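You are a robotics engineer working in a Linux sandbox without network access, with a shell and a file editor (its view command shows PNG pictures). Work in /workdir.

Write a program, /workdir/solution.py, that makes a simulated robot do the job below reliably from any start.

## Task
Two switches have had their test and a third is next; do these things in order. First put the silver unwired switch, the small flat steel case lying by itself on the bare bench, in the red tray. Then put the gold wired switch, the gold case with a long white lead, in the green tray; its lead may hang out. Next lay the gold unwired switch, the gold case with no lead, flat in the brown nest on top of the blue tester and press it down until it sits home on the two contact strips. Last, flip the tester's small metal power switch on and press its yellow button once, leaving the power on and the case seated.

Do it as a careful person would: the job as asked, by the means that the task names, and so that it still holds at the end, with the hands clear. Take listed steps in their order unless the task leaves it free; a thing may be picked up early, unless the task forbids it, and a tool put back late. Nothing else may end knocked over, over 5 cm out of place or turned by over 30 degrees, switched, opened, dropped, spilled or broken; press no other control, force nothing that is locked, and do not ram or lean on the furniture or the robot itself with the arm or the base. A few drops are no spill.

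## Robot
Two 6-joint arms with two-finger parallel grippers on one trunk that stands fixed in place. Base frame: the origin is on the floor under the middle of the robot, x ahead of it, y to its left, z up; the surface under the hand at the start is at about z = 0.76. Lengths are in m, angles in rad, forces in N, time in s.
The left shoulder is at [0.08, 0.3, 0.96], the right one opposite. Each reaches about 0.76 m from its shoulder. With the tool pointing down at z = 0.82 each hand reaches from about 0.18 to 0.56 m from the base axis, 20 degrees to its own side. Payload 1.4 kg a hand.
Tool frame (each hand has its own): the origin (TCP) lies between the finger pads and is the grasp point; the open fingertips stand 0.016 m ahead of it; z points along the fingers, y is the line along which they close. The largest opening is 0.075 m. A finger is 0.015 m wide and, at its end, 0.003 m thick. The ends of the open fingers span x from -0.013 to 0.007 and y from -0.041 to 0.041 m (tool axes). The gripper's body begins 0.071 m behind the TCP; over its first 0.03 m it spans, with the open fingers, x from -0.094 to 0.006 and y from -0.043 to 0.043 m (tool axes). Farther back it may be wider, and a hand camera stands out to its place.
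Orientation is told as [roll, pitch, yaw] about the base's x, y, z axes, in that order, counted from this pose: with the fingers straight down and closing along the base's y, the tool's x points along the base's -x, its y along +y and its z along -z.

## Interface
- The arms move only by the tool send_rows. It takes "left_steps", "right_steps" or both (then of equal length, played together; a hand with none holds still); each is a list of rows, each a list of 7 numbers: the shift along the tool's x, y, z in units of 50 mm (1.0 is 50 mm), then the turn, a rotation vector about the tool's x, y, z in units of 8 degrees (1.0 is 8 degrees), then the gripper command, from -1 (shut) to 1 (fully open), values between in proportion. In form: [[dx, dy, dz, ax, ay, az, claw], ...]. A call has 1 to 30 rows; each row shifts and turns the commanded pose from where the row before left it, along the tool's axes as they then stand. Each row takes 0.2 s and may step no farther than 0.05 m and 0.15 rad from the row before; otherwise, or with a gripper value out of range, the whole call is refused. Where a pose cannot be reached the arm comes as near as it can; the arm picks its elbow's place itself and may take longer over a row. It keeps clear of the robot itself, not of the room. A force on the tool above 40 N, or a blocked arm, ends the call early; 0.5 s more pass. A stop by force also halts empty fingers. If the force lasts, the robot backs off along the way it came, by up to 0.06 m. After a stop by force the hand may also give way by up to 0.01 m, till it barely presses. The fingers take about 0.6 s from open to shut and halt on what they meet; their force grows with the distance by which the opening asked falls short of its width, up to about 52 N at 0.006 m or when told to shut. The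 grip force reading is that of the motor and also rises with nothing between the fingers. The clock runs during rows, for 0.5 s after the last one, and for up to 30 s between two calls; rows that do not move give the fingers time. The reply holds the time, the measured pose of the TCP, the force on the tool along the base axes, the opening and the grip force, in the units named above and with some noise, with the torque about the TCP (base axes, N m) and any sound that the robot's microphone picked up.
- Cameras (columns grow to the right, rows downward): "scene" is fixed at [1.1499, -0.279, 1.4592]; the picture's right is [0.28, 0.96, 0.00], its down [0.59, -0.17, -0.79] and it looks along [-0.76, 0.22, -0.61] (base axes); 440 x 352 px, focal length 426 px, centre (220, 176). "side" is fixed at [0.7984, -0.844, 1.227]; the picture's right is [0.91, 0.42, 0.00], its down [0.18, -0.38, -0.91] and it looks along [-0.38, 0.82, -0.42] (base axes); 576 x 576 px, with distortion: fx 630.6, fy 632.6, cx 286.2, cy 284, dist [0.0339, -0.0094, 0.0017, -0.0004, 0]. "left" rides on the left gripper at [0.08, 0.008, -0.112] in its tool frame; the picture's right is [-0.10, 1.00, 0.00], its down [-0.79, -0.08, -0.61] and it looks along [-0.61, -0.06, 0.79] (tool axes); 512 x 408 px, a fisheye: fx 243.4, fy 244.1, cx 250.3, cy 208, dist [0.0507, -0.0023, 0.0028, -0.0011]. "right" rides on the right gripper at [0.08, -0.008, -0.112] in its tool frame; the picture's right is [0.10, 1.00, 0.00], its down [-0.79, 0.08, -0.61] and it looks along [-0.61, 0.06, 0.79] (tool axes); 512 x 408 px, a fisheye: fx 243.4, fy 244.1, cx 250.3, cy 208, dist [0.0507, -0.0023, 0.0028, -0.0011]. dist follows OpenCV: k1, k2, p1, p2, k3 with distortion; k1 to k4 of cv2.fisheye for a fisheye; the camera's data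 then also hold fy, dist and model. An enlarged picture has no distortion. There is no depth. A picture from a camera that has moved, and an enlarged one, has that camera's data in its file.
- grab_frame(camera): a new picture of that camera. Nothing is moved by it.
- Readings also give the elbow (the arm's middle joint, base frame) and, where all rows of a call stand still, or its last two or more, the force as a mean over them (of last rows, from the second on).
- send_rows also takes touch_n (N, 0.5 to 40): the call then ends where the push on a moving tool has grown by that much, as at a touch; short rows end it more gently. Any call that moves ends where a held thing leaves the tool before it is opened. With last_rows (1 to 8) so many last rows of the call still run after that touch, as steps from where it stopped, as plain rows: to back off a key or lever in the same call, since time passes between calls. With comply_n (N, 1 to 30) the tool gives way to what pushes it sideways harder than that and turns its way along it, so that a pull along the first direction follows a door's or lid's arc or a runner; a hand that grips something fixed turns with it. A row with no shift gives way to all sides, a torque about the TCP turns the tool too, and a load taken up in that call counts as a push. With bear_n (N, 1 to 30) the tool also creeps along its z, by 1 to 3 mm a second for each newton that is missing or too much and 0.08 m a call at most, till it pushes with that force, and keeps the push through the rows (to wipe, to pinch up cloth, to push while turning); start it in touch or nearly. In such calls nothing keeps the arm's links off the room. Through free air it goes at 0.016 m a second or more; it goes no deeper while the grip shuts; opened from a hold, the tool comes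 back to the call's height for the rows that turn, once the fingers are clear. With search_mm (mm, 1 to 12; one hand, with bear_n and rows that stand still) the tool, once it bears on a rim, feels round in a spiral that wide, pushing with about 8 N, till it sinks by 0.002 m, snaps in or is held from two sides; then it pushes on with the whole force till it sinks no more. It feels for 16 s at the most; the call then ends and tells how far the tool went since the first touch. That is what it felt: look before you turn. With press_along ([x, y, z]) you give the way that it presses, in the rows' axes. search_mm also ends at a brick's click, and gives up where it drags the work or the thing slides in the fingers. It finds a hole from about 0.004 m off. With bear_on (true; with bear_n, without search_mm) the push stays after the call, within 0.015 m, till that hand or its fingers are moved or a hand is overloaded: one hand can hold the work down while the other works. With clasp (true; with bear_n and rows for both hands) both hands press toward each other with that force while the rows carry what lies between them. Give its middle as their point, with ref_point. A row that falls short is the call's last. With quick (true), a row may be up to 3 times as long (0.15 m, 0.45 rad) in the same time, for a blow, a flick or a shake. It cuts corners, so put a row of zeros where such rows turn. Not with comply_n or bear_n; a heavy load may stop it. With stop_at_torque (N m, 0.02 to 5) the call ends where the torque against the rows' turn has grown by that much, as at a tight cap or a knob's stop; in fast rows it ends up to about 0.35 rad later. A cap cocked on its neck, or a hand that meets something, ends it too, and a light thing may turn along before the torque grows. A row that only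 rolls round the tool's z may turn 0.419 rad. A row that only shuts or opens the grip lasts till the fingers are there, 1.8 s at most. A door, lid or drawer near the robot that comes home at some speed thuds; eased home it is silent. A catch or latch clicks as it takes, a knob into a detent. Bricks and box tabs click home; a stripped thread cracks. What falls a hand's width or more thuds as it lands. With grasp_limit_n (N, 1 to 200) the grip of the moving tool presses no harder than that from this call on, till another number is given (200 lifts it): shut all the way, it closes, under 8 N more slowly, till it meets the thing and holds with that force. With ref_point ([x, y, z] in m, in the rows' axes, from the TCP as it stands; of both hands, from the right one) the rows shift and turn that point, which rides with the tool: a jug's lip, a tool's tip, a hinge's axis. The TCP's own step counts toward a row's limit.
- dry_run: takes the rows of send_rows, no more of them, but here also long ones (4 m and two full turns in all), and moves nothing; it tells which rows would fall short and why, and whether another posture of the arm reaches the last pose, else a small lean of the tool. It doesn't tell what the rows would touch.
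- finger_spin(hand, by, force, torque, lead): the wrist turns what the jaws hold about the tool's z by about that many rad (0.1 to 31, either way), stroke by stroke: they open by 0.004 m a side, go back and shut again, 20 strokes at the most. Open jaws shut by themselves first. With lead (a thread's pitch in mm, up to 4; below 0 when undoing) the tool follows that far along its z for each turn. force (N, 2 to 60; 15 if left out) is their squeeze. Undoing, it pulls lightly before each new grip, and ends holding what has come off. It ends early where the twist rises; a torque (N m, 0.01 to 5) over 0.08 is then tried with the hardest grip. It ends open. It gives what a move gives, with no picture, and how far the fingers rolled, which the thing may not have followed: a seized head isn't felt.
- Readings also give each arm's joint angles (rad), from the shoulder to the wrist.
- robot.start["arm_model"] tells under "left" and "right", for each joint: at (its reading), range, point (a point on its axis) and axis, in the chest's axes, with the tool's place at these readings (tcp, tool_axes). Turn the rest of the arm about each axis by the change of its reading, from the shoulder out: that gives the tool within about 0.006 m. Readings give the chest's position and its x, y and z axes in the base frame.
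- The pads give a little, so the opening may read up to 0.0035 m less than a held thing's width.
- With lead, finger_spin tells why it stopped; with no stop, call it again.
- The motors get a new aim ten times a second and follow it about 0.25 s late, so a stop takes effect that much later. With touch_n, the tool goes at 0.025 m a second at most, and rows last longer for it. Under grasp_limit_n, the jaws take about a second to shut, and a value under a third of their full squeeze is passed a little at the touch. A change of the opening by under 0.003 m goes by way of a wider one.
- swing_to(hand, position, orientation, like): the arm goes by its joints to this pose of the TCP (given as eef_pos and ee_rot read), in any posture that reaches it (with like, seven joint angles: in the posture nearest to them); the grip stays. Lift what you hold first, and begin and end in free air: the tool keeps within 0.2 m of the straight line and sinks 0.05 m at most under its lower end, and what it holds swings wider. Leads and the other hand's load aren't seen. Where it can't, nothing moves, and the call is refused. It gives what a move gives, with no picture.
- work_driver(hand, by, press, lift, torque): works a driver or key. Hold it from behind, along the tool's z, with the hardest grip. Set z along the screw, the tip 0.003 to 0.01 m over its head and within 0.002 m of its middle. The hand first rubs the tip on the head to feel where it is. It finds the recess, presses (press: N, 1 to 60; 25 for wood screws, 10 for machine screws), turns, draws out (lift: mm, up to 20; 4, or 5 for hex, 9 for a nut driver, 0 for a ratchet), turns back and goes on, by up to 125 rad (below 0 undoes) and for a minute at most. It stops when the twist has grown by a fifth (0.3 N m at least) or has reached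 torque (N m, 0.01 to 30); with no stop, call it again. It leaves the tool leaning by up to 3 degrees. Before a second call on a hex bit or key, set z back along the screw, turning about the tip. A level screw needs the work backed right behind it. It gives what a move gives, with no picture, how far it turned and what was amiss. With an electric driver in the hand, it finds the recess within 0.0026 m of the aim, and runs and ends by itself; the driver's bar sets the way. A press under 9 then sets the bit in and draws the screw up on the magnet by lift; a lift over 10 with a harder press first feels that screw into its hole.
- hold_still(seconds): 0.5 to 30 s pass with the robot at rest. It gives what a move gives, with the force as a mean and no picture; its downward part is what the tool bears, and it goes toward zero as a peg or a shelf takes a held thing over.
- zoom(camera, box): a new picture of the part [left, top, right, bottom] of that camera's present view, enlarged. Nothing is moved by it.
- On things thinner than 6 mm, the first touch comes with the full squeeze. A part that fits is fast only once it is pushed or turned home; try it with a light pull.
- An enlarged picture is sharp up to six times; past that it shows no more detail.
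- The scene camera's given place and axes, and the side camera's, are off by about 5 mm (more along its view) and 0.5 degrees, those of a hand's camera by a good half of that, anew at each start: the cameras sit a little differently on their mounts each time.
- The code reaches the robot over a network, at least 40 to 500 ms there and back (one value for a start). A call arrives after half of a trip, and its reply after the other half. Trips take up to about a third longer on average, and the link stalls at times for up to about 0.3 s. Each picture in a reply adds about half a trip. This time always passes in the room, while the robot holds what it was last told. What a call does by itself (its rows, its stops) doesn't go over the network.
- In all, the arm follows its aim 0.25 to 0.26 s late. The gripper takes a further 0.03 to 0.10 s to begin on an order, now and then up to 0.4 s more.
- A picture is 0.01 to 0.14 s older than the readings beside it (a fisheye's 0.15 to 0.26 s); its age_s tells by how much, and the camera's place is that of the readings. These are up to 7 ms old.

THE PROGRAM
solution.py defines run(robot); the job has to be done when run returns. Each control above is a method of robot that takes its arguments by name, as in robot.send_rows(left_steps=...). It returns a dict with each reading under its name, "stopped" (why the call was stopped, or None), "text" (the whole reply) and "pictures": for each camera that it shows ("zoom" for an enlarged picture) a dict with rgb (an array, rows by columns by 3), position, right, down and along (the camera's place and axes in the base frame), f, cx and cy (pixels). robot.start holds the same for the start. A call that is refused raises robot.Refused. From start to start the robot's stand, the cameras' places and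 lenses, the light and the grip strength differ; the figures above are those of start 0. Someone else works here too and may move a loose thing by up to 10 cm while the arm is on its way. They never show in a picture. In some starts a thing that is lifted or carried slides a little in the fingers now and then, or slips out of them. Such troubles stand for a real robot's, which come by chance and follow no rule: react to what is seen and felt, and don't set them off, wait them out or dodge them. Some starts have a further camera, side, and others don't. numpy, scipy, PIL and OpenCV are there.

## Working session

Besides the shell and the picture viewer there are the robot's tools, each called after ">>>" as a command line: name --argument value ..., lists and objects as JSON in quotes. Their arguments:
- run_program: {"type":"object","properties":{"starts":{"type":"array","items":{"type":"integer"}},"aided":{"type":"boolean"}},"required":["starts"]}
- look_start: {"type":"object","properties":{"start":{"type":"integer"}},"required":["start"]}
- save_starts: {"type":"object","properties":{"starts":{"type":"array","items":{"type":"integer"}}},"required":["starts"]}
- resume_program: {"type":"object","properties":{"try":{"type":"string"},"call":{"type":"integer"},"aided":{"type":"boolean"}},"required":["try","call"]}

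Start 0 reads:
t: 0.0
left_eef_pos: [0.3986, 0.303, 0.8853]
left_ee_rot: [0.007, -0.007, 0.002]
left_wrist_force: [-0.2, -0.5, 0.0]
left_torque: [0.03, 0.01, -0.02]
left_grip_width: 0.075
left_finger_force: 0.1
left_joint angles: [-0.005, 0.466, 0.0, 1.625, 1.042, 1.578, -0.003]
left_elbow: [0.2014, 0.3032, 1.1968]
right_eef_pos: [0.3993, -0.2997, 0.8844]
right_ee_rot: [-0.007, -0.008, 0.009]
right_wrist_force: [-1.3, 0.0, 0.0]
right_torque: [-0.02, 0.01, 0.04]
right_grip_width: 0.0752
right_finger_force: 0.0
right_joint angles: [0.005, 0.468, 0.0, 1.627, 1.038, 1.578, -0.005]
right_elbow: [0.1961, -0.2962, 1.1974]
chest position: [0.0002, 0.0, 0.96]
chest axes: [[1.0, 0.0, 0.0], [0.0, 1.0, 0.0], [0.0, 0.0, 1.0]]
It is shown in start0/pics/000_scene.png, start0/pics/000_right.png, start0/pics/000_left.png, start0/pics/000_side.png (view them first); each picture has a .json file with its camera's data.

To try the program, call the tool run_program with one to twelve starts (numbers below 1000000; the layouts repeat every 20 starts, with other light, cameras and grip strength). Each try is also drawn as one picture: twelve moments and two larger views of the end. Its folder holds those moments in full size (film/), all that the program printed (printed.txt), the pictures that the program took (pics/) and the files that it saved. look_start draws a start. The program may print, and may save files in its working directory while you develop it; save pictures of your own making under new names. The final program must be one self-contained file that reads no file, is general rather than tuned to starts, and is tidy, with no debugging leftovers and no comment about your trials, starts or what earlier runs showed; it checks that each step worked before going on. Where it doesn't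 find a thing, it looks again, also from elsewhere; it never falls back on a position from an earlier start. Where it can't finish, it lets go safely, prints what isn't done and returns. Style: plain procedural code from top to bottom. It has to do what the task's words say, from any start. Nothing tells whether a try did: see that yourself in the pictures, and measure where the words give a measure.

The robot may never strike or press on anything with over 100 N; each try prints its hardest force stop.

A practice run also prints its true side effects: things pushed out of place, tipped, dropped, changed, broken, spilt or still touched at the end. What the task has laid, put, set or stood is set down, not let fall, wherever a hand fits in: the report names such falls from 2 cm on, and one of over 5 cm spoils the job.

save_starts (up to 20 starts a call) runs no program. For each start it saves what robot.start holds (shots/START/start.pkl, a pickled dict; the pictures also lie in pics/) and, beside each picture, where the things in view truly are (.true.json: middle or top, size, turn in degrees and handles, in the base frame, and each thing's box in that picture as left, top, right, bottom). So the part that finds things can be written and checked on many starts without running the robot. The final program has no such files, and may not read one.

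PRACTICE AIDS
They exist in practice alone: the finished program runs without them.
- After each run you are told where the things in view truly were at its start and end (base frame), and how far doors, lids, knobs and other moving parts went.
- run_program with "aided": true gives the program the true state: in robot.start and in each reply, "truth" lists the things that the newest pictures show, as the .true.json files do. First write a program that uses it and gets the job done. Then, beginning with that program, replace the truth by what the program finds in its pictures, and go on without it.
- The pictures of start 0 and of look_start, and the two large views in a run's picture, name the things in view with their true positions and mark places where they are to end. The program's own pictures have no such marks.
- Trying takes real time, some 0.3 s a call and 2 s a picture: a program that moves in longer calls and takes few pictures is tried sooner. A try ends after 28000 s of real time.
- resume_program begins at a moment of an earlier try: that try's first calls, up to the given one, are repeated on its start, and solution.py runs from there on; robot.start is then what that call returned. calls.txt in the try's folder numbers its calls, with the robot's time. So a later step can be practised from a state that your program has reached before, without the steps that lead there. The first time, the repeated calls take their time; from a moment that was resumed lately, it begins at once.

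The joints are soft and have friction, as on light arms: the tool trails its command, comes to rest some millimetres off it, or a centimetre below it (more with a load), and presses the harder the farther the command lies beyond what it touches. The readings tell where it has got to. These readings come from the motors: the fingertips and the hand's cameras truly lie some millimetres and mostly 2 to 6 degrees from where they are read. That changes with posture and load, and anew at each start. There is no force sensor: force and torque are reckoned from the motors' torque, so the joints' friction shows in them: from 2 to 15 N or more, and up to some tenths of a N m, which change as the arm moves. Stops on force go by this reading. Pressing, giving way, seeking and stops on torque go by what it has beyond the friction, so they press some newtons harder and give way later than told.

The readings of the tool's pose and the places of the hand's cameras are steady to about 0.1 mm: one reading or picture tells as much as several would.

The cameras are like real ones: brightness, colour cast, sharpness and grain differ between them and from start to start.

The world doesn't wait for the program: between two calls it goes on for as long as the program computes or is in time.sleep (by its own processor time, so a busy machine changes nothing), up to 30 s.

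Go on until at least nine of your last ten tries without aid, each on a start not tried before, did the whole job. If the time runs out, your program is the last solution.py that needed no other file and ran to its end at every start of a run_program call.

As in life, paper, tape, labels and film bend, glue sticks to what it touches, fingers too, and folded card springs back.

```bash
cd /workdir; ls -laR . | head -50; cat start0/pics/*.json; nproc; python3 -c "import cv2, scipy, numpy; print(cv2.__version__, scipy.__version__, numpy.__version__)"
```

```text
.:
total 16
drwxr-xr-x  4 agent agent 4096 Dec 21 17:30 .
drwxr-xr-x 22 root  root  4096 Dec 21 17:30 ..
drwxr-xr-x  2 agent agent 4096 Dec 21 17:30 pics
drwxr-xr-x  3 agent agent 4096 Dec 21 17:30 start0

./pics:
total 8
drwxr-xr-x 2 agent agent 4096 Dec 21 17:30 .
drwxr-xr-x 4 agent agent 4096 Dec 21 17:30 ..

./start0:
total 12
drwxr-xr-x 3 agent agent 4096 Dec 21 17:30 .
drwxr-xr-x 4 agent agent 4096 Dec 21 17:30 ..
drwxr-xr-x 2 agent agent 4096 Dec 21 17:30 pics

./start0/pics:
total 1260
drwxr-xr-x 2 agent agent   4096 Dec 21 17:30 .
drwxr-xr-x 3 agent agent   4096 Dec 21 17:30 ..
-rw-r--r-- 1 agent agent    275 Jan  1  1970 000_left.json
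-rw-r--r-- 1 agent agent 296714 Jan  1  1970 000_left.png
-rw-r--r-- 1 agent agent    277 Jan  1  1970 000_right.json
-rw-r--r-- 1 agent agent 281312 Jan  1  1970 000_right.png
-rw-r--r-- 1 agent agent    197 Jan  1  1970 000_scene.json
-rw-r--r-- 1 agent agent 236298 Jan  1  1970 000_scene.png
-rw-r--r-- 1 agent agent    275 Jan  1  1970 000_side.json
-rw-r--r-- 1 agent agent 444767 Jan  1  1970 000_side.png
{"position": [0.3171, 0.3108, 0.9967], "right": [0.0974, 0.9952, 0.008], "down": [0.7828, -0.0816, 0.6169], "along": [0.6146, -0.0538, -0.7871], "f": 243.4, "cx": 250.3, "cy": 208.0, "fy": 244.1, "dist": [0.0507, -0.0023, 0.0028, -0.0011], "model": "fisheye", "age_s": 0.158}{"position": [0.3188, -0.3068, 0.9958], "right": [-0.1056, 0.9944, -0.0074], "down": [0.7811, 0.0875, 0.6182], "along": [0.6153, 0.0596, -0.7861], "f": 243.4, "cx": 250.3, "cy": 208.0, "fy": 244.1, "dist": [0.0507, -0.0023, 0.0028, -0.0011], "model": "fisheye", "age_s": 0.206}{"position": [1.1499, -0.279, 1.4592], "right": [0.2824, 0.9593, 0.0], "down": [0.5899, -0.1736, -0.7886], "along": [-0.7565, 0.2227, -0.6149], "f": 425.7, "cx": 220.0, "cy": 176.0, "age_s": 0.092}{"position": [0.7984, -0.844, 1.227], "right": [0.9075, 0.4201, 0.0], "down": [0.1762, -0.3805, -0.9078], "along": [-0.3814, 0.8238, -0.4193], "f": 630.6, "cx": 286.2, "cy": 284.0, "fy": 632.6, "dist": [0.0339, -0.0094, 0.0017, -0.0004, 0], "model": "radial", "age_s": 0.076}2
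4.12.0 1.16.1 2.3.5
```

View /workdir/start0/pics/000_scene.png

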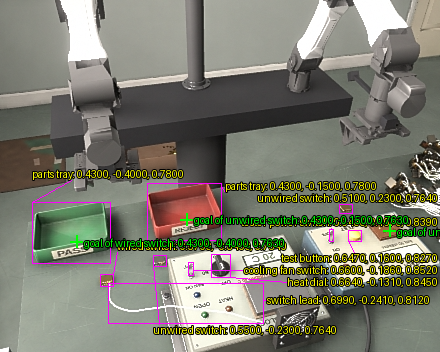

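View /workdir/start0/pics/000_side.png

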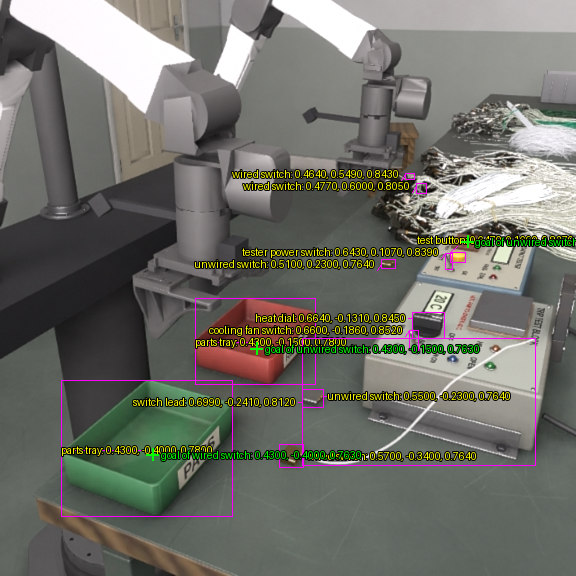

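View /workdir/start0/pics/000_left.png

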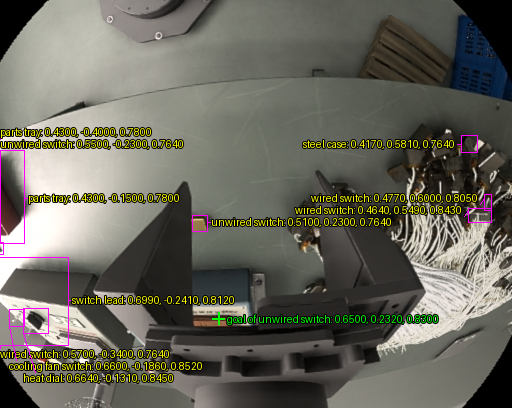

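View /workdir/start0/pics/000_right.png

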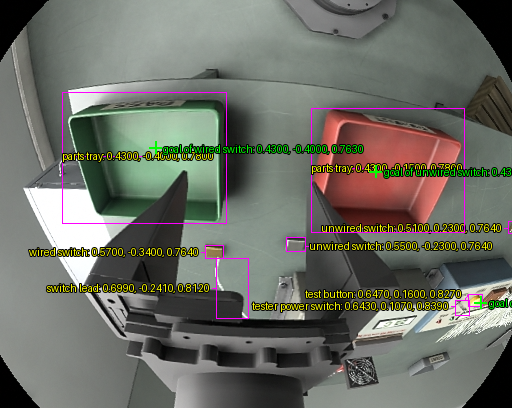

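>>> save_starts --starts '[0,1,2,3,4,5,6,7,8,9,10,11,12,13,14,15,16,17,18,19]'

```text
shots/0: start.pkl, pics/000_scene.true.json, pics/000_right.true.json, pics/000_left.true.json, pics/000_side.true.json
shots/1: start.pkl, pics/000_scene.true.json, pics/000_right.true.json, pics/000_left.true.json, pics/000_side.true.json
shots/2: start.pkl, pics/000_scene.true.json, pics/000_right.true.json, pics/000_left.true.json, pics/000_side.true.json
shots/3: start.pkl, pics/000_scene.true.json, pics/000_right.true.json, pics/000_left.true.json, pics/000_side.true.json
shots/4: start.pkl, pics/000_scene.true.json, pics/000_right.true.json, pics/000_left.true.json, pics/000_side.true.json
shots/5: start.pkl, pics/000_scene.true.json, pics/000_right.true.json, pics/000_left.true.json, pics/000_side.true.json
shots/6: start.pkl, pics/000_scene.true.json, pics/000_right.true.json, pics/000_left.true.json, pics/000_side.true.json
shots/7: start.pkl, pics/000_scene.true.json, pics/000_right.true.json, pics/000_left.true.json, pics/000_side.true.json
shots/8: start.pkl, pics/000_scene.true.json, pics/000_right.true.json, pics/000_left.true.json, pics/000_side.true.json
shots/9: start.pkl, pics/000_scene.true.json, pics/000_right.true.json, pics/000_left.true.json, pics/000_side.true.json
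shots/10: start.pkl, pics/000_scene.true.json, pics/000_right.true.json, pics/000_left.true.json, pics/000_side.true.json
shots/11: start.pkl, pics/000_scene.true.json, pics/000_right.true.json, pics/000_left.true.json, pics/000_side.true.json
shots/12: start.pkl, pics/000_scene.true.json, pics/000_right.true.json, pics/000_left.true.json, pics/000_side.true.json
shots/13: start.pkl, pics/000_scene.true.json, pics/000_right.true.json, pics/000_left.true.json, pics/000_side.true.json
shots/14: start.pkl, pics/000_scene.true.json, pics/000_right.true.json, pics/000_left.true.json, pics/000_side.true.json
shots/15: start.pkl, pics/000_scene.true.json, pics/000_right.true.json, pics/000_left.true.json, pics/000_side.true.json
shots/16: start.pkl, pics/000_scene.true.json, pics/000_right.true.json, pics/000_left.true.json, pics/000_side.true.json
shots/17: start.pkl, pics/000_scene.true.json, pics/000_right.true.json, pics/000_left.true.json, pics/000_side.true.json
shots/18: start.pkl, pics/000_scene.true.json, pics/000_right.true.json, pics/000_left.true.json, pics/000_side.true.json
shots/19: start.pkl, pics/000_scene.true.json, pics/000_right.true.json, pics/000_left.true.json, pics/000_side.true.json
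```

```bash
cd /workdir; ls shots/0 shots/0/pics shots/1/pics; cat shots/0/pics/000_scene.true.json; echo; cat shots/0/pics/000_left.true.json; python3 -c "
import pickle
s=pickle.load(open('shots/0/start.pkl','rb'))
for k,v in s.items():
    if k=='pictures':
        for c,p in v.items():
            print(c,{a:(b if a!='rgb' else b.shape) for a,b in p.items()})
    else: print(k,repr(v))
"
```

```text
shots/0:
pics
start.pkl

shots/0/pics:
000_left.json
000_left.png
000_left.true.json
000_right.json
000_right.png
000_right.true.json
000_scene.json
000_scene.png
000_scene.true.json
000_side.json
000_side.png
000_side.true.json

shots/1/pics:
000_left.json
000_left.png
000_left.true.json
000_right.json
000_right.png
000_right.true.json
000_scene.json
000_scene.png
000_scene.true.json
000_side.json
000_side.png
000_side.true.json
{"time_s": 0.0, "things": [{"name": "unwired switch", "centre": [0.55, -0.23, 0.764], "size": [0.024, 0.019, 0.008], "yaw": -90.0, "tilt": 0, "foot_top_z": [0.76, 0.768], "box": [153, 255, 166, 266]}, {"name": "red parts tray", "top": [0.43, -0.15, 0.763], "size": [0.136, 0.106], "yaw": -90.0}, {"name": "wired switch", "centre": [0.57, -0.34, 0.764], "size": [0.024, 0.019, 0.008], "yaw": -90.0, "tilt": 0, "foot_top_z": [0.76, 0.768], "box": [100, 274, 113, 286]}, {"name": "green parts tray", "top": [0.43, -0.4, 0.763], "size": [0.136, 0.106], "yaw": -90.0}, {"name": "unwired switch", "centre": [0.51, 0.23, 0.764], "size": [0.024, 0.019, 0.008], "yaw": -90.0, "tilt": 0, "foot_top_z": [0.76, 0.768], "box": [339, 204, 352, 213]}, {"name": "tester nest", "top": [0.65, 0.232, 0.83], "size": [0.03, 0.025], "yaw": -90.0}, {"name": "tester power switch", "centre": [0.643, 0.107, 0.839], "handles": [[0.641, 0.107, 0.845]], "moves": "turns", "axis": [0.0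, 1.0, 0.0], "pivot": [0.647, 0.107, 0.826], "now": -18.0, "shut_open": [-18.0, 18.0], "box": [329, 229, 333, 241]}, {"name": "test button", "centre": [0.647, 0.16, 0.827], "moves": "slides", "axis": [0.0, 0.0, -1.0], "now": -0.0, "shut_open": [0.0, 0.004], "box": [348, 230, 361, 241]}, {"name": "parts tray", "centre": [0.43, -0.4, 0.78], "size": [0.15, 0.12, 0.04], "yaw": -90.0, "tilt": 0, "foot_top_z": [0.76, 0.8], "box": [32, 202, 110, 263]}, {"name": "parts tray", "centre": [0.43, -0.15, 0.78], "size": [0.15, 0.12, 0.04], "yaw": -90.0, "tilt": 0, "foot_top_z": [0.76, 0.8], "box": [147, 183, 221, 240]}, {"name": "wired switch", "centre": [0.464, 0.549, 0.843], "size": [0.024, 0.019, 0.008], "yaw": -47.0, "tilt": 48, "foot_top_z": [0.83, 0.855]}, {"name": "cooling fan switch", "centre": [0.66, -0.186, 0.852], "handles": [[0.658, -0.186, 0.858]], "moves": "turns", "axis": [0.0, 1.0, 0.0], "pivot": [0.664, -0.186, 0.839], "now": -18.0, "shut_open": [-18.0, 18.0], "box": [188, 262, 193, 275]}, {"name": "steel case", "centre": [0.417, 0.581, 0.764], "size": [0.024, 0.019, 0.008], "yaw": -110.0, "tilt": 0, "foot_top_z": [0.76, 0.768]}, {"name": "switch lead", "centre": [0.699, -0.241, 0.812], "corners": [[0.789, -0.096, 0.836], [0.789, -0.096, 0.836], [0.579, -0.334, 0.764], [0.621, -0.338, 0.769]], "top_z": 0.843, "box": [108, 283, 263, 323]}, {"name": "heat dial", "centre": [0.664, -0.131, 0.845], "handles": [[0.664, -0.131, 0.85]], "moves": "turns", "axis": [0.0, 0.0, -1.0], "pivot": [0.664, -0.131, 0.835], "now": 0.0, "shut_open": [0.0, 180.0], "box": [211, 254, 230, 277]}, {"name": "wired switch", "centre": [0.477, 0.6, 0.805], "size": [0.024, 0.019, 0.008], "yaw": -159.0, "tilt": 91, "foot_top_z": [0.79, 0.821]}]}
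{"time_s": 0.0, "things": [{"name": "unwired switch", "centre": [0.55, -0.23, 0.764], "size": [0.024, 0.019, 0.008], "yaw": -90.0, "tilt": 0, "foot_top_z": [0.76, 0.768], "box": [-10, 242, 3, 254]}, {"name": "red parts tray", "top": [0.43, -0.15, 0.763], "size": [0.136, 0.106], "yaw": -90.0}, {"name": "wired switch", "centre": [0.57, -0.34, 0.764], "size": [0.024, 0.019, 0.008], "yaw": -90.0, "tilt": 0, "foot_top_z": [0.76, 0.768], "box": [-26, 249, -16, 258]}, {"name": "green parts tray", "top": [0.43, -0.4, 0.763], "size": [0.136, 0.106], "yaw": -90.0}, {"name": "unwired switch", "centre": [0.51, 0.23, 0.764], "size": [0.024, 0.019, 0.008], "yaw": -90.0, "tilt": 0, "foot_top_z": [0.76, 0.768], "box": [192, 215, 207, 231]}, {"name": "tester nest", "top": [0.65, 0.232, 0.83], "size": [0.03, 0.025], "yaw": -90.0}, {"name": "tester power switch", "centre": [0.643, 0.107, 0.839], "handles": [[0.641, 0.107, 0.845]], "moves": "turns", "axis": [0.0, 1.0, 0.0], "pivot": [0.647, 0.107, 0.826], "now": -18.0, "shut_open": [-18.0, 18.0]}, {"name": "test button", "centre": [0.647, 0.16, 0.827], "moves": "slides", "axis": [0.0, 0.0, -1.0], "now": -0.0, "shut_open": [0.0, 0.004]}, {"name": "parts tray", "centre": [0.43, -0.4, 0.78], "size": [0.15, 0.12, 0.04], "yaw": -90.0, "tilt": 0, "foot_top_z": [0.76, 0.8], "box": [-44, 218, -39, 231]}, {"name": "parts tray", "centre": [0.43, -0.15, 0.78], "size": [0.15, 0.12, 0.04], "yaw": -90.0, "tilt": 0, "foot_top_z": [0.76, 0.8], "box": [-43, 150, 24, 243]}, {"name": "wired switch", "centre": [0.464, 0.549, 0.843], "size": [0.024, 0.019, 0.008], "yaw": -47.0, "tilt": 48, "foot_top_z": [0.83, 0.855], "box": [468, 208, 491, 222]}, {"name": "cooling fan switch", "centre": [0.66, -0.186, 0.852], "handles": [[0.658, -0.186, 0.858]], "moves": "turns",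 "axis": [0.0, 1.0, 0.0], "pivot": [0.664, -0.186, 0.839], "now": -18.0, "shut_open": [-18.0, 18.0], "box": [9, 309, 24, 326]}, {"name": "steel case", "centre": [0.417, 0.581, 0.764], "size": [0.024, 0.019, 0.008], "yaw": -110.0, "tilt": 0, "foot_top_z": [0.76, 0.768], "box": [461, 135, 477, 152]}, {"name": "switch lead", "centre": [0.699, -0.241, 0.812], "corners": [[0.789, -0.096, 0.836], [0.789, -0.096, 0.836], [0.579, -0.334, 0.764], [0.621, -0.338, 0.769]], "top_z": 0.843, "box": [-18, 257, 68, 345]}, {"name": "heat dial", "centre": [0.664, -0.131, 0.845], "handles": [[0.664, -0.131, 0.85]], "moves": "turns", "axis": [0.0, 0.0, -1.0], "pivot": [0.664, -0.131, 0.835], "now": 0.0, "shut_open": [0.0, 180.0], "box": [23, 308, 48, 333]}, {"name": "wired switch", "centre": [0.477, 0.6, 0.805], "size": [0.024, 0.019, 0.008], "yaw": -159.0, "tilt": 91, "foot_top_z": [0.79, 0.821], "box": [484, 194, 491, 210]}]}stopped None
text 't: 0.0\nleft_eef_pos: [0.3986, 0.303, 0.8853]\nleft_ee_rot: [0.007, -0.007, 0.002]\nleft_wrist_force: [-0.2, -0.5, 0.0]\nleft_torque: [0.03, 0.01, -0.02]\nleft_grip_width: 0.075\nleft_finger_force: 0.1\nleft_joint angles: [-0.005, 0.466, 0.0, 1.625, 1.042, 1.578, -0.003]\nleft_elbow: [0.2014, 0.3032, 1.1968]\nright_eef_pos: [0.3993, -0.2997, 0.8844]\nright_ee_rot: [-0.007, -0.008, 0.009]\nright_wrist_force: [-1.3, 0.0, 0.0]\nright_torque: [-0.02, 0.01, 0.04]\nright_grip_width: 0.0752\nright_finger_force: 0.0\nright_joint angles: [0.005, 0.468, 0.0, 1.627, 1.038, 1.578, -0.005]\nright_elbow: [0.1961, -0.2962, 1.1974]\nchest position: [0.0002, 0.0, 0.96]\nchest axes: [[1.0, 0.0, 0.0], [0.0, 1.0, 0.0], [0.0, 0.0, 1.0]]'
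t 0.0
left_eef_pos [0.3986, 0.303, 0.8853]
left_ee_rot [0.007, -0.007, 0.002]
left_wrist_force [-0.2, -0.5, 0.0]
left_torque [0.03, 0.01, -0.02]
left_grip_width 0.075
left_finger_force 0.1
left_joint angles [-0.005, 0.466, 0.0, 1.625, 1.042, 1.578, -0.003]
left_elbow [0.2014, 0.3032, 1.1968]
right_eef_pos [0.3993, -0.2997, 0.8844]
right_ee_rot [-0.007, -0.008, 0.009]
right_wrist_force [-1.3, 0.0, 0.0]
right_torque [-0.02, 0.01, 0.04]
right_grip_width 0.0752
right_finger_force 0.0
right_joint angles [0.005, 0.468, 0.0, 1.627, 1.038, 1.578, -0.005]
right_elbow [0.1961, -0.2962, 1.1974]
chest position [0.0002, 0.0, 0.96]
chest axes [[1.0, 0.0, 0.0], [0.0, 1.0, 0.0], [0.0, 0.0, 1.0]]
scene {'position': array([ 1.1499, -0.279 ,  1.4592]), 'right': array([0.2824, 0.9593, 0.    ]), 'down': array([ 0.5899, -0.1736, -0.7886]), 'along': array([-0.7565,  0.2227, -0.6149]), 'f': 425.7, 'cx': 220.0, 'cy': 176.0, 'age_s': 0.092, 'rgb': (352, 440, 3)}
right {'position': array([ 0.3188, -0.3068,  0.9958]), 'right': array([-0.1056,  0.9944, -0.0074]), 'down': array([0.7811, 0.0875, 0.6182]), 'along': array([ 0.6153,  0.0596, -0.7861]), 'f': 243.4, 'cx': 250.3, 'cy': 208.0, 'fy': 244.1, 'dist': array([ 0.0507, -0.0023,  0.0028, -0.0011]), 'model': 'fisheye', 'age_s': 0.206, 'rgb': (408, 512, 3)}
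left {'position': array([0.3171, 0.3108, 0.9967]), 'right': array([0.0974, 0.9952, 0.008 ]), 'down': array([ 0.7828, -0.0816,  0.6169]), 'along': array([ 0.6146, -0.0538, -0.7871]), 'f': 243.4, 'cx': 250.3, 'cy': 208.0, 'fy': 244.1, 'dist': array([ 0.0507, -0.0023,  0.0028, -0.0011]), 'model': 'fisheye', 'age_s': 0.158, 'rgb': (408, 512, 3)}
side {'position': array([ 0.7984, -0.844 ,  1.227 ]), 'right': array([0.9075, 0.4201, 0.    ]), 'down': array([ 0.1762, -0.3805, -0.9078]), 'along': array([-0.3814,  0.8238, -0.4193]), 'f': 630.6, 'cx': 286.2, 'cy': 284.0, 'fy': 632.6, 'dist': array([ 0.0339, -0.0094,  0.0017, -0.0004,  0.    ]), 'model': 'radial', 'age_s': 0.076, 'rgb': (576, 576, 3)}
arm_model {'left': {'at': [-0.00506, 0.466, 0.0, 1.62577, 1.04249, 1.57848, -0.00401], 'range': [[-2.58309, 3.01942], [-1.53589, 2.05949], [0.0, 0.0], [0.03491, 3.05433], [-1.53589, 1.53589], [0.03491, 3.10669], [-2.05949, 2.05949]], 'point': [[0.06, 0.3, -0.0409], [0.08, 0.3001, 0.0], [0.08, 0.3001, 0.0], [0.1986, 0.3007, 0.2358], [0.441, 0.3019, 0.1659], [0.481, 0.3021, 0.0922], [0.4418, 0.3022, 0.0566]], 'axis': [[0.0, 0.0, -1.0], [-0.005, 1.0, 0.0], [0.0, 0.0, 0.0], [-0.005, 1.0, 0.0], [-0.005, 1.0, 0.0], [1.0, 0.005, 0.0073], [-0.0073, -0.0078, 0.9999]], 'slides': [False, False, False, False, False, False, False], 'tcp': [0.3987, 0.3032, -0.0747], 'tool_axes': [[-1.0, -0.0011, -0.0073], [-0.0011, 1.0, 0.0077], [0.0073, 0.0078, -0.9999]]}, 'right': {'at': [0.00454, 0.4674, 0.0, 1.62665, 1.03865, 1.57708, -0.00471], 'range': [[-2.58309, 3.01942], [-1.53589, 2.05949], [0.0, 0.0], [0.03491, 3.05433], [-1.53589, 1.53589], [0.03491, 3.10669], [-2.05949, 2.05949]], 'point': [[0.06, -0.3, -0.0409], [0.08, -0.2999, 0.0], [0.08, -0.2999, 0.0], [0.199, -0.2994, 0.2357], [0.4412, -0.2983, 0.1652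], [0.4813, -0.2981, 0.0915], [0.4421, -0.2985, 0.0559]], 'axis': [[0.0, 0.0, 1.0], [-0.0045, 1.0, 0.0], [0.0, 0.0, 0.0], [-0.0045, 1.0, 0.0], [-0.0045, 1.0, 0.0], [-1.0, -0.0045, -0.0088], [0.0088, -0.0063, -0.9999]], 'slides': [False, False, False, False, False, False, False], 'tcp': [0.3993, -0.2997, -0.0755], 'tool_axes': [[-0.9999, -0.0091, -0.0088], [-0.0091, 0.9999, -0.0064], [0.0088, -0.0063, -0.9999]]}}
```

```bash
cd /workdir; cat > tab.py <<'E'
import json,glob,pickle,sys
for s in map(int,sys.argv[1:]):
    st=pickle.load(open(f'shots/{s}/start.pkl','rb'))
    T=json.load(open(f'shots/{s}/pics/000_scene.true.json'))['things']
    print(s,list(st['pictures']),st['left_eef_pos'],st['right_eef_pos'],st['chest position'], st['pictures']['scene']['position'], st['pictures']['scene']['f'])
    for t in T:
        if t['name'] in('parts tray','steel case','heat dial'):continue
        print('    ',t['name'],t.get('centre',t.get('top')),t.get('yaw'),t.get('tilt',''),t.get('axis',''),t.get('now',''),t.get('corners',''))
E
python3 tab.py $(seq 0 19)
```

```text
0 ['scene', 'right', 'left', 'side'] [0.3986, 0.303, 0.8853] [0.3993, -0.2997, 0.8844] [0.0002, 0.0, 0.96] [ 1.1499 -0.279   1.4592] 425.7
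     unwired switch [0.55, -0.23, 0.764] -90.0 0   
     red parts tray [0.43, -0.15, 0.763] -90.0    
     wired switch [0.57, -0.34, 0.764] -90.0 0   
     green parts tray [0.43, -0.4, 0.763] -90.0    
     unwired switch [0.51, 0.23, 0.764] -90.0 0   
     tester nest [0.65, 0.232, 0.83] -90.0    
     tester power switch [0.643, 0.107, 0.839] None  [0.0, 1.0, 0.0] -18.0 
     test button [0.647, 0.16, 0.827] None  [0.0, 0.0, -1.0] -0.0 
     wired switch [0.464, 0.549, 0.843] -47.0 48   
     cooling fan switch [0.66, -0.186, 0.852] None  [0.0, 1.0, 0.0] -18.0 
     switch lead [0.699, -0.241, 0.812] None    [[0.789, -0.096, 0.836], [0.789, -0.096, 0.836], [0.579, -0.334, 0.764], [0.621, -0.338, 0.769]]
     wired switch [0.477, 0.6, 0.805] -159.0 91   
1 ['scene', 'right', 'left', 'side'] [0.3969, 0.2999, 0.8861] [0.3982, -0.3024, 0.8846] [-0.0, -0.0002, 0.9601] [ 0.9975 -0.4857  1.4349] 441.1
     unwired switch [0.55, -0.13, 0.764] -90.0 0   
     red parts tray [0.43, -0.05, 0.763] -90.0    
     wired switch [0.57, -0.24, 0.764] -90.0 0   
     green parts tray [0.43, -0.3, 0.763] -90.0    
     unwired switch [0.51, 0.33, 0.764] -90.0 0   
     tester nest [0.65, 0.332, 0.83] -90.0    
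     tester power switch [0.643, 0.207, 0.839] None  [0.0, 1.0, 0.0] -18.0 
     test button [0.647, 0.26, 0.827] None  [0.0, 0.0, -1.0] -0.0 
     cooling fan switch [0.66, -0.086, 0.852] None  [0.0, 1.0, 0.0] -18.0 
     switch lead [0.699, -0.141, 0.812] None    [[0.789, 0.004, 0.836], [0.789, 0.004, 0.836], [0.579, -0.234, 0.764], [0.621, -0.238, 0.769]]
     wired switch [0.464, 0.649, 0.843] -47.0 48   
     switch bunch [0.623, 0.63, 0.789] -90.0 0   
     switch bunch [0.686, 0.582, 0.805] -90.0 2   
2 ['scene', 'right', 'left', 'side'] [0.3948, 0.2992, 0.89] [0.3972, -0.2975, 0.8872] [0.0, -0.0, 0.9599] [1.0623 0.3345 1.9172] 483.6
     unwired switch [0.5, -0.13, 0.764] -90.0 0   
     red parts tray [0.38, -0.05, 0.763] -90.0    
     wired switch [0.52, -0.24, 0.764] -90.0 0   
     green parts tray [0.38, -0.3, 0.763] -90.0    
     unwired switch [0.46, 0.33, 0.764] -90.0 0   
     tester nest [0.6, 0.332, 0.83] -90.0    
     tester power switch [0.593, 0.207, 0.839] None  [0.0, 1.0, 0.0] -18.0 
     test button [0.597, 0.26, 0.827] None  [0.0, 0.0, -1.0] -0.0 
     cooling fan switch [0.61, -0.086, 0.852] None  [0.0, 1.0, 0.0] -18.0 
     switch lead [0.649, -0.141, 0.812] None    [[0.739, 0.004, 0.836], [0.739, 0.004, 0.836], [0.529, -0.234, 0.764], [0.571, -0.238, 0.769]]
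     wired switch [0.414, 0.649, 0.843] -47.0 48   
     switch bunch [0.636, 0.582, 0.805] -90.0 2   
     switch bunch [0.573, 0.63, 0.789] -90.0 0   
3 ['scene', 'right', 'left', 'side'] [0.3981, 0.3007, 0.8852] [0.3934, -0.2995, 0.8841] [-0.0, 0.0001, 0.9601] [ 1.0634 -0.4561  1.4685] 448.9
     unwired switch [0.55, -0.23, 0.764] -90.0 0   
     red parts tray [0.43, -0.15, 0.763] -90.0    
     wired switch [0.57, -0.34, 0.764] -90.0 0   
     green parts tray [0.43, -0.4, 0.763] -90.0    
     unwired switch [0.51, 0.23, 0.764] -90.0 0   
     tester nest [0.65, 0.232, 0.83] -90.0    
     tester power switch [0.643, 0.107, 0.839] None  [0.0, 1.0, 0.0] -18.0 
     test button [0.647, 0.16, 0.827] None  [0.0, 0.0, -1.0] -0.0 
     wired switch [0.464, 0.549, 0.843] -47.0 48   
     cooling fan switch [0.66, -0.186, 0.852] None  [0.0, 1.0, 0.0] -18.0 
     wired switch [0.477, 0.6, 0.805] -159.0 91   
     switch lead [0.699, -0.241, 0.812] None    [[0.789, -0.096, 0.836], [0.789, -0.096, 0.836], [0.579, -0.334, 0.764], [0.621, -0.338, 0.769]]
     switch bunch [0.623, 0.53, 0.789] -90.0 0   
4 ['scene', 'right', 'left', 'side'] [0.3972, 0.3022, 0.8846] [0.3992, -0.3005, 0.8842] [0.0, 0.0002, 0.9602] [ 1.3757 -0.3679  1.6665] 483.6
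     unwired switch [0.55, -0.13, 0.764] -90.0 0   
     red parts tray [0.43, -0.05, 0.763] -90.0    
     wired switch [0.57, -0.24, 0.764] -90.0 0   
     green parts tray [0.43, -0.3, 0.763] -90.0    
     unwired switch [0.51, 0.33, 0.764] -90.0 0   
     tester nest [0.65, 0.332, 0.83] -90.0    
     tester power switch [0.643, 0.207, 0.839] None  [0.0, 1.0, 0.0] -18.0 
     test button [0.647, 0.26, 0.827] None  [0.0, 0.0, -1.0] -0.0 
     cooling fan switch [0.66, -0.086, 0.852] None  [0.0, 1.0, 0.0] -18.0 
     switch lead [0.699, -0.141, 0.812] None    [[0.789, 0.004, 0.836], [0.789, 0.004, 0.836], [0.579, -0.234, 0.764], [0.621, -0.238, 0.769]]
     wired switch [0.464, 0.649, 0.843] -47.0 48   
     switch bunch [0.623, 0.63, 0.789] -90.0 0   
     switch bunch [0.686, 0.582, 0.805] -90.0 2   
5 ['scene', 'right', 'left', 'side'] [0.3939, 0.3026, 0.8886] [0.3976, -0.2997, 0.8844] [0.0001, 0.0, 0.96] [1.0798 0.2191 1.4841] 452.0
     unwired switch [0.55, -0.18, 0.764] -90.0 0   
     red parts tray [0.43, -0.1, 0.763] -90.0    
     wired switch [0.57, -0.29, 0.764] -90.0 0   
     green parts tray [0.43, -0.35, 0.763] -90.0    
     unwired switch [0.51, 0.28, 0.764] -90.0 0   
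     tester nest [0.65, 0.282, 0.83] -90.0    
     tester power switch [0.643, 0.157, 0.839] None  [0.0, 1.0, 0.0] -18.0 
     test button [0.647, 0.21, 0.827] None  [0.0, 0.0, -1.0] -0.0 
     wired switch [0.464, 0.599, 0.843] -47.0 48   
     cooling fan switch [0.66, -0.136, 0.852] None  [0.0, 1.0, 0.0] -18.0 
     switch lead [0.699, -0.191, 0.812] None    [[0.789, -0.046, 0.836], [0.789, -0.046, 0.836], [0.579, -0.284, 0.764], [0.621, -0.288, 0.769]]
     switch bunch [0.623, 0.58, 0.789] -90.0 0   
6 ['scene', 'right', 'left', 'side'] [0.3967, 0.303, 0.8853] [0.3981, -0.3009, 0.8843] [-0.0002, -0.0001, 0.9599] [ 1.1297 -0.3074  1.4744] 429.1
     unwired switch [0.55, -0.23, 0.764] -90.0 0   
     red parts tray [0.43, -0.15, 0.763] -90.0    
     wired switch [0.57, -0.34, 0.764] -90.0 0   
     green parts tray [0.43, -0.4, 0.763] -90.0    
     unwired switch [0.51, 0.23, 0.764] -90.0 0   
     tester nest [0.65, 0.232, 0.83] -90.0    
     tester power switch [0.643, 0.107, 0.839] None  [0.0, 1.0, 0.0] -18.0 
     test button [0.647, 0.16, 0.827] None  [0.0, 0.0, -1.0] -0.0 
     wired switch [0.464, 0.549, 0.843] -47.0 48   
     cooling fan switch [0.66, -0.186, 0.852] None  [0.0, 1.0, 0.0] -18.0 
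     switch lead [0.699, -0.241, 0.812] None    [[0.789, -0.096, 0.836], [0.789, -0.096, 0.836], [0.579, -0.334, 0.764], [0.621, -0.338, 0.769]]
     wired switch [0.477, 0.6, 0.805] -159.0 91   
7 ['scene', 'right', 'left', 'side'] [0.396, 0.2996, 0.8857] [0.3938, -0.3008, 0.8846] [-0.0, 0.0, 0.9599] [ 1.0772 -0.074   1.555 ] 433.0
     unwired switch [0.55, -0.13, 0.764] -90.0 0   
     red parts tray [0.43, -0.05, 0.763] -90.0    
     wired switch [0.57, -0.24, 0.764] -90.0 0   
     green parts tray [0.43, -0.3, 0.763] -90.0    
     unwired switch [0.51, 0.33, 0.764] -90.0 0   
     tester nest [0.65, 0.332, 0.83] -90.0    
     tester power switch [0.643, 0.207, 0.839] None  [0.0, 1.0, 0.0] -18.0 
     test button [0.647, 0.26, 0.827] None  [0.0, 0.0, -1.0] -0.0 
     cooling fan switch [0.66, -0.086, 0.852] None  [0.0, 1.0, 0.0] -18.0 
     switch lead [0.699, -0.141, 0.812] None    [[0.789, 0.004, 0.836], [0.789, 0.004, 0.836], [0.579, -0.234, 0.764], [0.621, -0.238, 0.769]]
     wired switch [0.464, 0.649, 0.843] -47.0 48   
     switch bunch [0.623, 0.63, 0.789] -90.0 0   
     switch bunch [0.686, 0.582, 0.805] -90.0 2   
8 ['scene', 'right', 'left', 'side'] [0.3981, 0.2984, 0.8859] [0.3991, -0.2999, 0.8846] [-0.0001, 0.0, 0.9599] [ 1.0447 -0.1495  1.5819] 433.6
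     unwired switch [0.55, -0.18, 0.764] -90.0 0   
     red parts tray [0.43, -0.1, 0.763] -90.0    
     wired switch [0.57, -0.29, 0.764] -90.0 0   
     green parts tray [0.43, -0.35, 0.763] -90.0    
     unwired switch [0.51, 0.28, 0.764] -90.0 0   
     tester nest [0.65, 0.282, 0.83] -90.0    
     tester power switch [0.643, 0.157, 0.839] None  [0.0, 1.0, 0.0] -18.0 
     test button [0.647, 0.21, 0.827] None  [0.0, 0.0, -1.0] -0.0 
     cooling fan switch [0.66, -0.136, 0.852] None  [0.0, 1.0, 0.0] -18.0 
     wired switch [0.464, 0.599, 0.843] -47.0 48   
     switch lead [0.699, -0.191, 0.812] None    [[0.789, -0.046, 0.836], [0.789, -0.046, 0.836], [0.579, -0.284, 0.764], [0.621, -0.288, 0.769]]
     switch bunch [0.623, 0.58, 0.789] -90.0 0   
9 ['scene', 'right', 'left', 'side'] [0.3975, 0.2974, 0.8846] [0.3973, -0.3026, 0.8842] [0.0001, 0.0001, 0.96] [ 1.1656 -0.2355  1.9427] 483.6
     unwired switch [0.55, -0.23, 0.764] -90.0 0   
     red parts tray [0.43, -0.15, 0.763] -90.0    
     wired switch [0.57, -0.34, 0.764] -90.0 0   
     green parts tray [0.43, -0.4, 0.763] -90.0    
     unwired switch [0.51, 0.23, 0.764] -90.0 0   
     tester nest [0.65, 0.232, 0.83] -90.0    
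     tester power switch [0.643, 0.107, 0.839] None  [0.0, 1.0, 0.0] -18.0 
     test button [0.647, 0.16, 0.827] None  [0.0, 0.0, -1.0] -0.0 
     wired switch [0.464, 0.549, 0.843] -47.0 48   
     cooling fan switch [0.66, -0.186, 0.852] None  [0.0, 1.0, 0.0] -18.0 
     switch lead [0.699, -0.241, 0.812] None    [[0.789, -0.096, 0.836], [0.789, -0.096, 0.836], [0.579, -0.334, 0.764], [0.621, -0.338, 0.769]]
     wired switch [0.477, 0.6, 0.805] -159.0 91   
10 ['scene', 'right', 'left', 'side'] [0.3998, 0.3015, 0.8851] [0.3977, -0.3003, 0.8849] [0.0002, -0.0001, 0.9599] [ 1.1242 -0.1944  1.4751] 425.8
     unwired switch [0.55, -0.13, 0.764] -90.0 0   
     red parts tray [0.43, -0.05, 0.763] -90.0    
     wired switch [0.57, -0.24, 0.764] -90.0 0   
     green parts tray [0.43, -0.3, 0.763] -90.0    
     unwired switch [0.51, 0.33, 0.764] -90.0 0   
     tester nest [0.65, 0.332, 0.83] -90.0    
     tester power switch [0.643, 0.207, 0.839] None  [0.0, 1.0, 0.0] -18.0 
     test button [0.647, 0.26, 0.827] None  [0.0, 0.0, -1.0] -0.0 
     cooling fan switch [0.66, -0.086, 0.852] None  [0.0, 1.0, 0.0] -18.0 
     switch lead [0.699, -0.141, 0.812] None    [[0.789, 0.004, 0.836], [0.789, 0.004, 0.836], [0.579, -0.234, 0.764], [0.621, -0.238, 0.769]]
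     wired switch [0.464, 0.649, 0.843] -47.0 48   
     switch bunch [0.623, 0.63, 0.789] -90.0 0   
     switch bunch [0.686, 0.582, 0.805] -90.0 2   
11 ['scene', 'right', 'left', 'side'] [0.3939, 0.2998, 0.8905] [0.3975, -0.2994, 0.8843] [0.0001, -0.0, 0.9602] [ 0.8095 -0.0352  1.7415] 446.5
     unwired switch [0.55, -0.18, 0.764] -90.0 0   
     red parts tray [0.43, -0.1, 0.763] -90.0    
     wired switch [0.57, -0.29, 0.764] -90.0 0   
     green parts tray [0.43, -0.35, 0.763] -90.0    
     unwired switch [0.51, 0.28, 0.764] -90.0 0   
     tester nest [0.65, 0.282, 0.83] -90.0    
     tester power switch [0.643, 0.157, 0.839] None  [0.0, 1.0, 0.0] -18.0 
     test button [0.647, 0.21, 0.827] None  [0.0, 0.0, -1.0] -0.0 
     cooling fan switch [0.66, -0.136, 0.852] None  [0.0, 1.0, 0.0] -18.0 
     wired switch [0.464, 0.599, 0.843] -47.0 48   
     switch lead [0.699, -0.191, 0.812] None    [[0.789, -0.046, 0.836], [0.789, -0.046, 0.836], [0.579, -0.284, 0.764], [0.621, -0.288, 0.769]]
     switch bunch [0.623, 0.58, 0.789] -90.0 0   
12 ['scene', 'right', 'left', 'side'] [0.3977, 0.2995, 0.8858] [0.3988, -0.3002, 0.8848] [0.0001, 0.0, 0.9599] [ 1.441  -0.3142  1.6516] 483.6
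     unwired switch [0.55, -0.23, 0.764] -90.0 0   
     red parts tray [0.43, -0.15, 0.763] -90.0    
     wired switch [0.57, -0.34, 0.764] -90.0 0   
     green parts tray [0.43, -0.4, 0.763] -90.0    
     unwired switch [0.51, 0.23, 0.764] -90.0 0   
     tester nest [0.65, 0.232, 0.83] -90.0    
     tester power switch [0.643, 0.107, 0.839] None  [0.0, 1.0, 0.0] -18.0 
     test button [0.647, 0.16, 0.827] None  [0.0, 0.0, -1.0] -0.0 
     wired switch [0.464, 0.549, 0.843] -47.0 48   
     cooling fan switch [0.66, -0.186, 0.852] None  [0.0, 1.0, 0.0] -18.0 
     switch lead [0.699, -0.241, 0.812] None    [[0.789, -0.096, 0.836], [0.789, -0.096, 0.836], [0.579, -0.334, 0.764], [0.621, -0.338, 0.769]]
     wired switch [0.477, 0.6, 0.805] -159.0 91   
13 ['scene', 'right', 'left', 'side'] [0.3945, 0.2979, 0.8912] [0.3977, -0.3007, 0.884] [-0.0, 0.0001, 0.9601] [1.1735 0.0024 1.4413] 427.4
     unwired switch [0.55, -0.13, 0.764] -90.0 0   
     red parts tray [0.43, -0.05, 0.763] -90.0    
     wired switch [0.57, -0.24, 0.764] -90.0 0   
     green parts tray [0.43, -0.3, 0.763] -90.0    
     unwired switch [0.51, 0.33, 0.764] -90.0 0   
     tester nest [0.65, 0.332, 0.83] -90.0    
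     tester power switch [0.643, 0.207, 0.839] None  [0.0, 1.0, 0.0] -18.0 
     test button [0.647, 0.26, 0.827] None  [0.0, 0.0, -1.0] -0.0 
     cooling fan switch [0.66, -0.086, 0.852] None  [0.0, 1.0, 0.0] -18.0 
     switch lead [0.699, -0.141, 0.812] None    [[0.789, 0.004, 0.836], [0.789, 0.004, 0.836], [0.579, -0.234, 0.764], [0.621, -0.238, 0.769]]
     wired switch [0.464, 0.649, 0.843] -47.0 48   
     switch bunch [0.623, 0.63, 0.789] -90.0 0   
     switch bunch [0.686, 0.582, 0.805] -90.0 2   
14 ['scene', 'right', 'left', 'side'] [0.3972, 0.2975, 0.8858] [0.3987, -0.2999, 0.8848] [-0.0002, 0.0001, 0.96] [ 1.1947 -0.2435  1.3699] 413.1
     unwired switch [0.55, -0.18, 0.764] -90.0 0   
     red parts tray [0.43, -0.1, 0.763] -90.0    
     wired switch [0.57, -0.29, 0.764] -90.0 0   
     green parts tray [0.43, -0.35, 0.763] -90.0    
     unwired switch [0.51, 0.28, 0.764] -90.0 0   
     tester nest [0.65, 0.282, 0.83] -90.0    
     tester power switch [0.643, 0.157, 0.839] None  [0.0, 1.0, 0.0] -18.0 
     test button [0.647, 0.21, 0.827] None  [0.0, 0.0, -1.0] -0.0 
     cooling fan switch [0.66, -0.136, 0.852] None  [0.0, 1.0, 0.0] -18.0 
     wired switch [0.464, 0.599, 0.843] -47.0 48   
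     switch lead [0.699, -0.191, 0.812] None    [[0.789, -0.046, 0.836], [0.789, -0.046, 0.836], [0.579, -0.284, 0.764], [0.621, -0.288, 0.769]]
     switch bunch [0.623, 0.58, 0.789] -90.0 0   
15 ['scene', 'right', 'left', 'side'] [0.3969, 0.2982, 0.8855] [0.3978, -0.2999, 0.8845] [0.0, -0.0003, 0.96] [ 1.0728 -0.458   1.4546] 446.6
     unwired switch [0.55, -0.23, 0.764] -90.0 0   
     red parts tray [0.43, -0.15, 0.763] -90.0    
     wired switch [0.57, -0.34, 0.764] -90.0 0   
     green parts tray [0.43, -0.4, 0.763] -90.0    
     unwired switch [0.51, 0.23, 0.764] -90.0 0   
     tester nest [0.65, 0.232, 0.83] -90.0    
     tester power switch [0.643, 0.107, 0.839] None  [0.0, 1.0, 0.0] -18.0 
     test button [0.647, 0.16, 0.827] None  [0.0, 0.0, -1.0] -0.0 
     wired switch [0.464, 0.549, 0.843] -47.0 48   
     cooling fan switch [0.66, -0.186, 0.852] None  [0.0, 1.0, 0.0] -18.0 
     switch lead [0.699, -0.241, 0.812] None    [[0.789, -0.096, 0.836], [0.789, -0.096, 0.836], [0.579, -0.334, 0.764], [0.621, -0.338, 0.769]]
     wired switch [0.477, 0.6, 0.805] -159.0 91   
16 ['scene', 'right', 'left', 'side'] [0.3973, 0.3026, 0.8848] [0.3973, -0.3032, 0.8841] [0.0001, 0.0, 0.9602] [ 1.051  -0.4042  1.4458] 458.7
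     unwired switch [0.55, -0.13, 0.764] -90.0 0   
     red parts tray [0.43, -0.05, 0.763] -90.0    
     wired switch [0.57, -0.24, 0.764] -90.0 0   
     green parts tray [0.43, -0.3, 0.763] -90.0    
     unwired switch [0.51, 0.33, 0.764] -90.0 0   
     tester nest [0.65, 0.332, 0.83] -90.0    
     tester power switch [0.643, 0.207, 0.839] None  [0.0, 1.0, 0.0] -18.0 
     test button [0.647, 0.26, 0.827] None  [0.0, 0.0, -1.0] -0.0 
     cooling fan switch [0.66, -0.086, 0.852] None  [0.0, 1.0, 0.0] -18.0 
     switch lead [0.699, -0.141, 0.812] None    [[0.789, 0.004, 0.836], [0.789, 0.004, 0.836], [0.579, -0.234, 0.764], [0.621, -0.238, 0.769]]
     wired switch [0.464, 0.649, 0.843] -47.0 48   
     switch bunch [0.623, 0.63, 0.789] -90.0 0   
17 ['scene', 'right', 'left', 'side'] [0.3982, 0.3028, 0.8852] [0.3975, -0.3001, 0.8842] [-0.0, 0.0001, 0.9601] [1.0686 0.0647 1.5507] 442.9
     unwired switch [0.55, -0.18, 0.764] -90.0 0   
     red parts tray [0.43, -0.1, 0.763] -90.0    
     wired switch [0.57, -0.29, 0.764] -90.0 0   
     green parts tray [0.43, -0.35, 0.763] -90.0    
     unwired switch [0.51, 0.28, 0.764] -90.0 0   
     tester nest [0.65, 0.282, 0.83] -90.0    
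     tester power switch [0.643, 0.157, 0.839] None  [0.0, 1.0, 0.0] -18.0 
     test button [0.647, 0.21, 0.827] None  [0.0, 0.0, -1.0] -0.0 
     wired switch [0.464, 0.599, 0.843] -47.0 48   
     cooling fan switch [0.66, -0.136, 0.852] None  [0.0, 1.0, 0.0] -18.0 
     switch lead [0.699, -0.191, 0.812] None    [[0.789, -0.046, 0.836], [0.789, -0.046, 0.836], [0.579, -0.284, 0.764], [0.621, -0.288, 0.769]]
     switch bunch [0.623, 0.58, 0.789] -90.0 0   
18 ['scene', 'right', 'left', 'side'] [0.3975, 0.3015, 0.8845] [0.3982, -0.3033, 0.8841] [-0.0002, 0.0, 0.9599] [ 1.1866 -0.3003  1.394 ] 418.8
     unwired switch [0.55, -0.23, 0.764] -90.0 0   
     red parts tray [0.43, -0.15, 0.763] -90.0    
     wired switch [0.57, -0.34, 0.764] -90.0 0   
     green parts tray [0.43, -0.4, 0.763] -90.0    
     unwired switch [0.51, 0.23, 0.764] -90.0 0   
     tester nest [0.65, 0.232, 0.83] -90.0    
     tester power switch [0.643, 0.107, 0.839] None  [0.0, 1.0, 0.0] -18.0 
     test button [0.647, 0.16, 0.827] None  [0.0, 0.0, -1.0] -0.0 
     wired switch [0.464, 0.549, 0.843] -47.0 48   
     cooling fan switch [0.66, -0.186, 0.852] None  [0.0, 1.0, 0.0] -18.0 
     switch lead [0.699, -0.241, 0.812] None    [[0.789, -0.096, 0.836], [0.789, -0.096, 0.836], [0.579, -0.334, 0.764], [0.621, -0.338, 0.769]]
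     wired switch [0.477, 0.6, 0.805] -159.0 91   
19 ['scene', 'right', 'left', 'side'] [0.3975, 0.3026, 0.8867] [0.3982, -0.2998, 0.8854] [-0.0001, 0.0001, 0.96] [ 0.9736 -0.1131  1.6404] 438.1
     unwired switch [0.55, -0.13, 0.764] -90.0 0   
     red parts tray [0.43, -0.05, 0.763] -90.0    
     wired switch [0.57, -0.24, 0.764] -90.0 0   
     green parts tray [0.43, -0.3, 0.763] -90.0    
     unwired switch [0.51, 0.33, 0.764] -90.0 0   
     tester nest [0.65, 0.332, 0.83] -90.0    
     tester power switch [0.643, 0.207, 0.839] None  [0.0, 1.0, 0.0] -18.0 
     test button [0.647, 0.26, 0.827] None  [0.0, 0.0, -1.0] -0.0 
     cooling fan switch [0.66, -0.086, 0.852] None  [0.0, 1.0, 0.0] -18.0 
     switch lead [0.699, -0.141, 0.812] None    [[0.789, 0.004, 0.836], [0.789, 0.004, 0.836], [0.579, -0.234, 0.764], [0.621, -0.238, 0.769]]
     wired switch [0.464, 0.649, 0.843] -47.0 48   
     switch bunch [0.623, 0.63, 0.789] -90.0 0   
     switch bunch [0.686, 0.582, 0.805] -90.0 2   
```

```bash
cd /workdir; cat > mont.py <<'E'
import pickle,numpy as np,cv2
for cam in('scene','left','right'):
  for part in (0,1):
    ims=[pickle.load(open(f'shots/{s}/start.pkl','rb'))['pictures'][cam]['rgb'].copy() for s in range(part*10,part*10+10)]
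    for i,m in enumerate(ims): cv2.putText(m,str(i+part*10),(5,25),0,0.8,(255,255,0),2)
    ims+= [np.zeros_like(ims[0])]*2
    M=np.vstack([np.hstack(ims[i*4:i*4+4]) for i in range(3)])
    cv2.imwrite(f'm_{cam}{part}.png',M[...,::-1])
E
python3 mont.py
```

```text
(no output)
```

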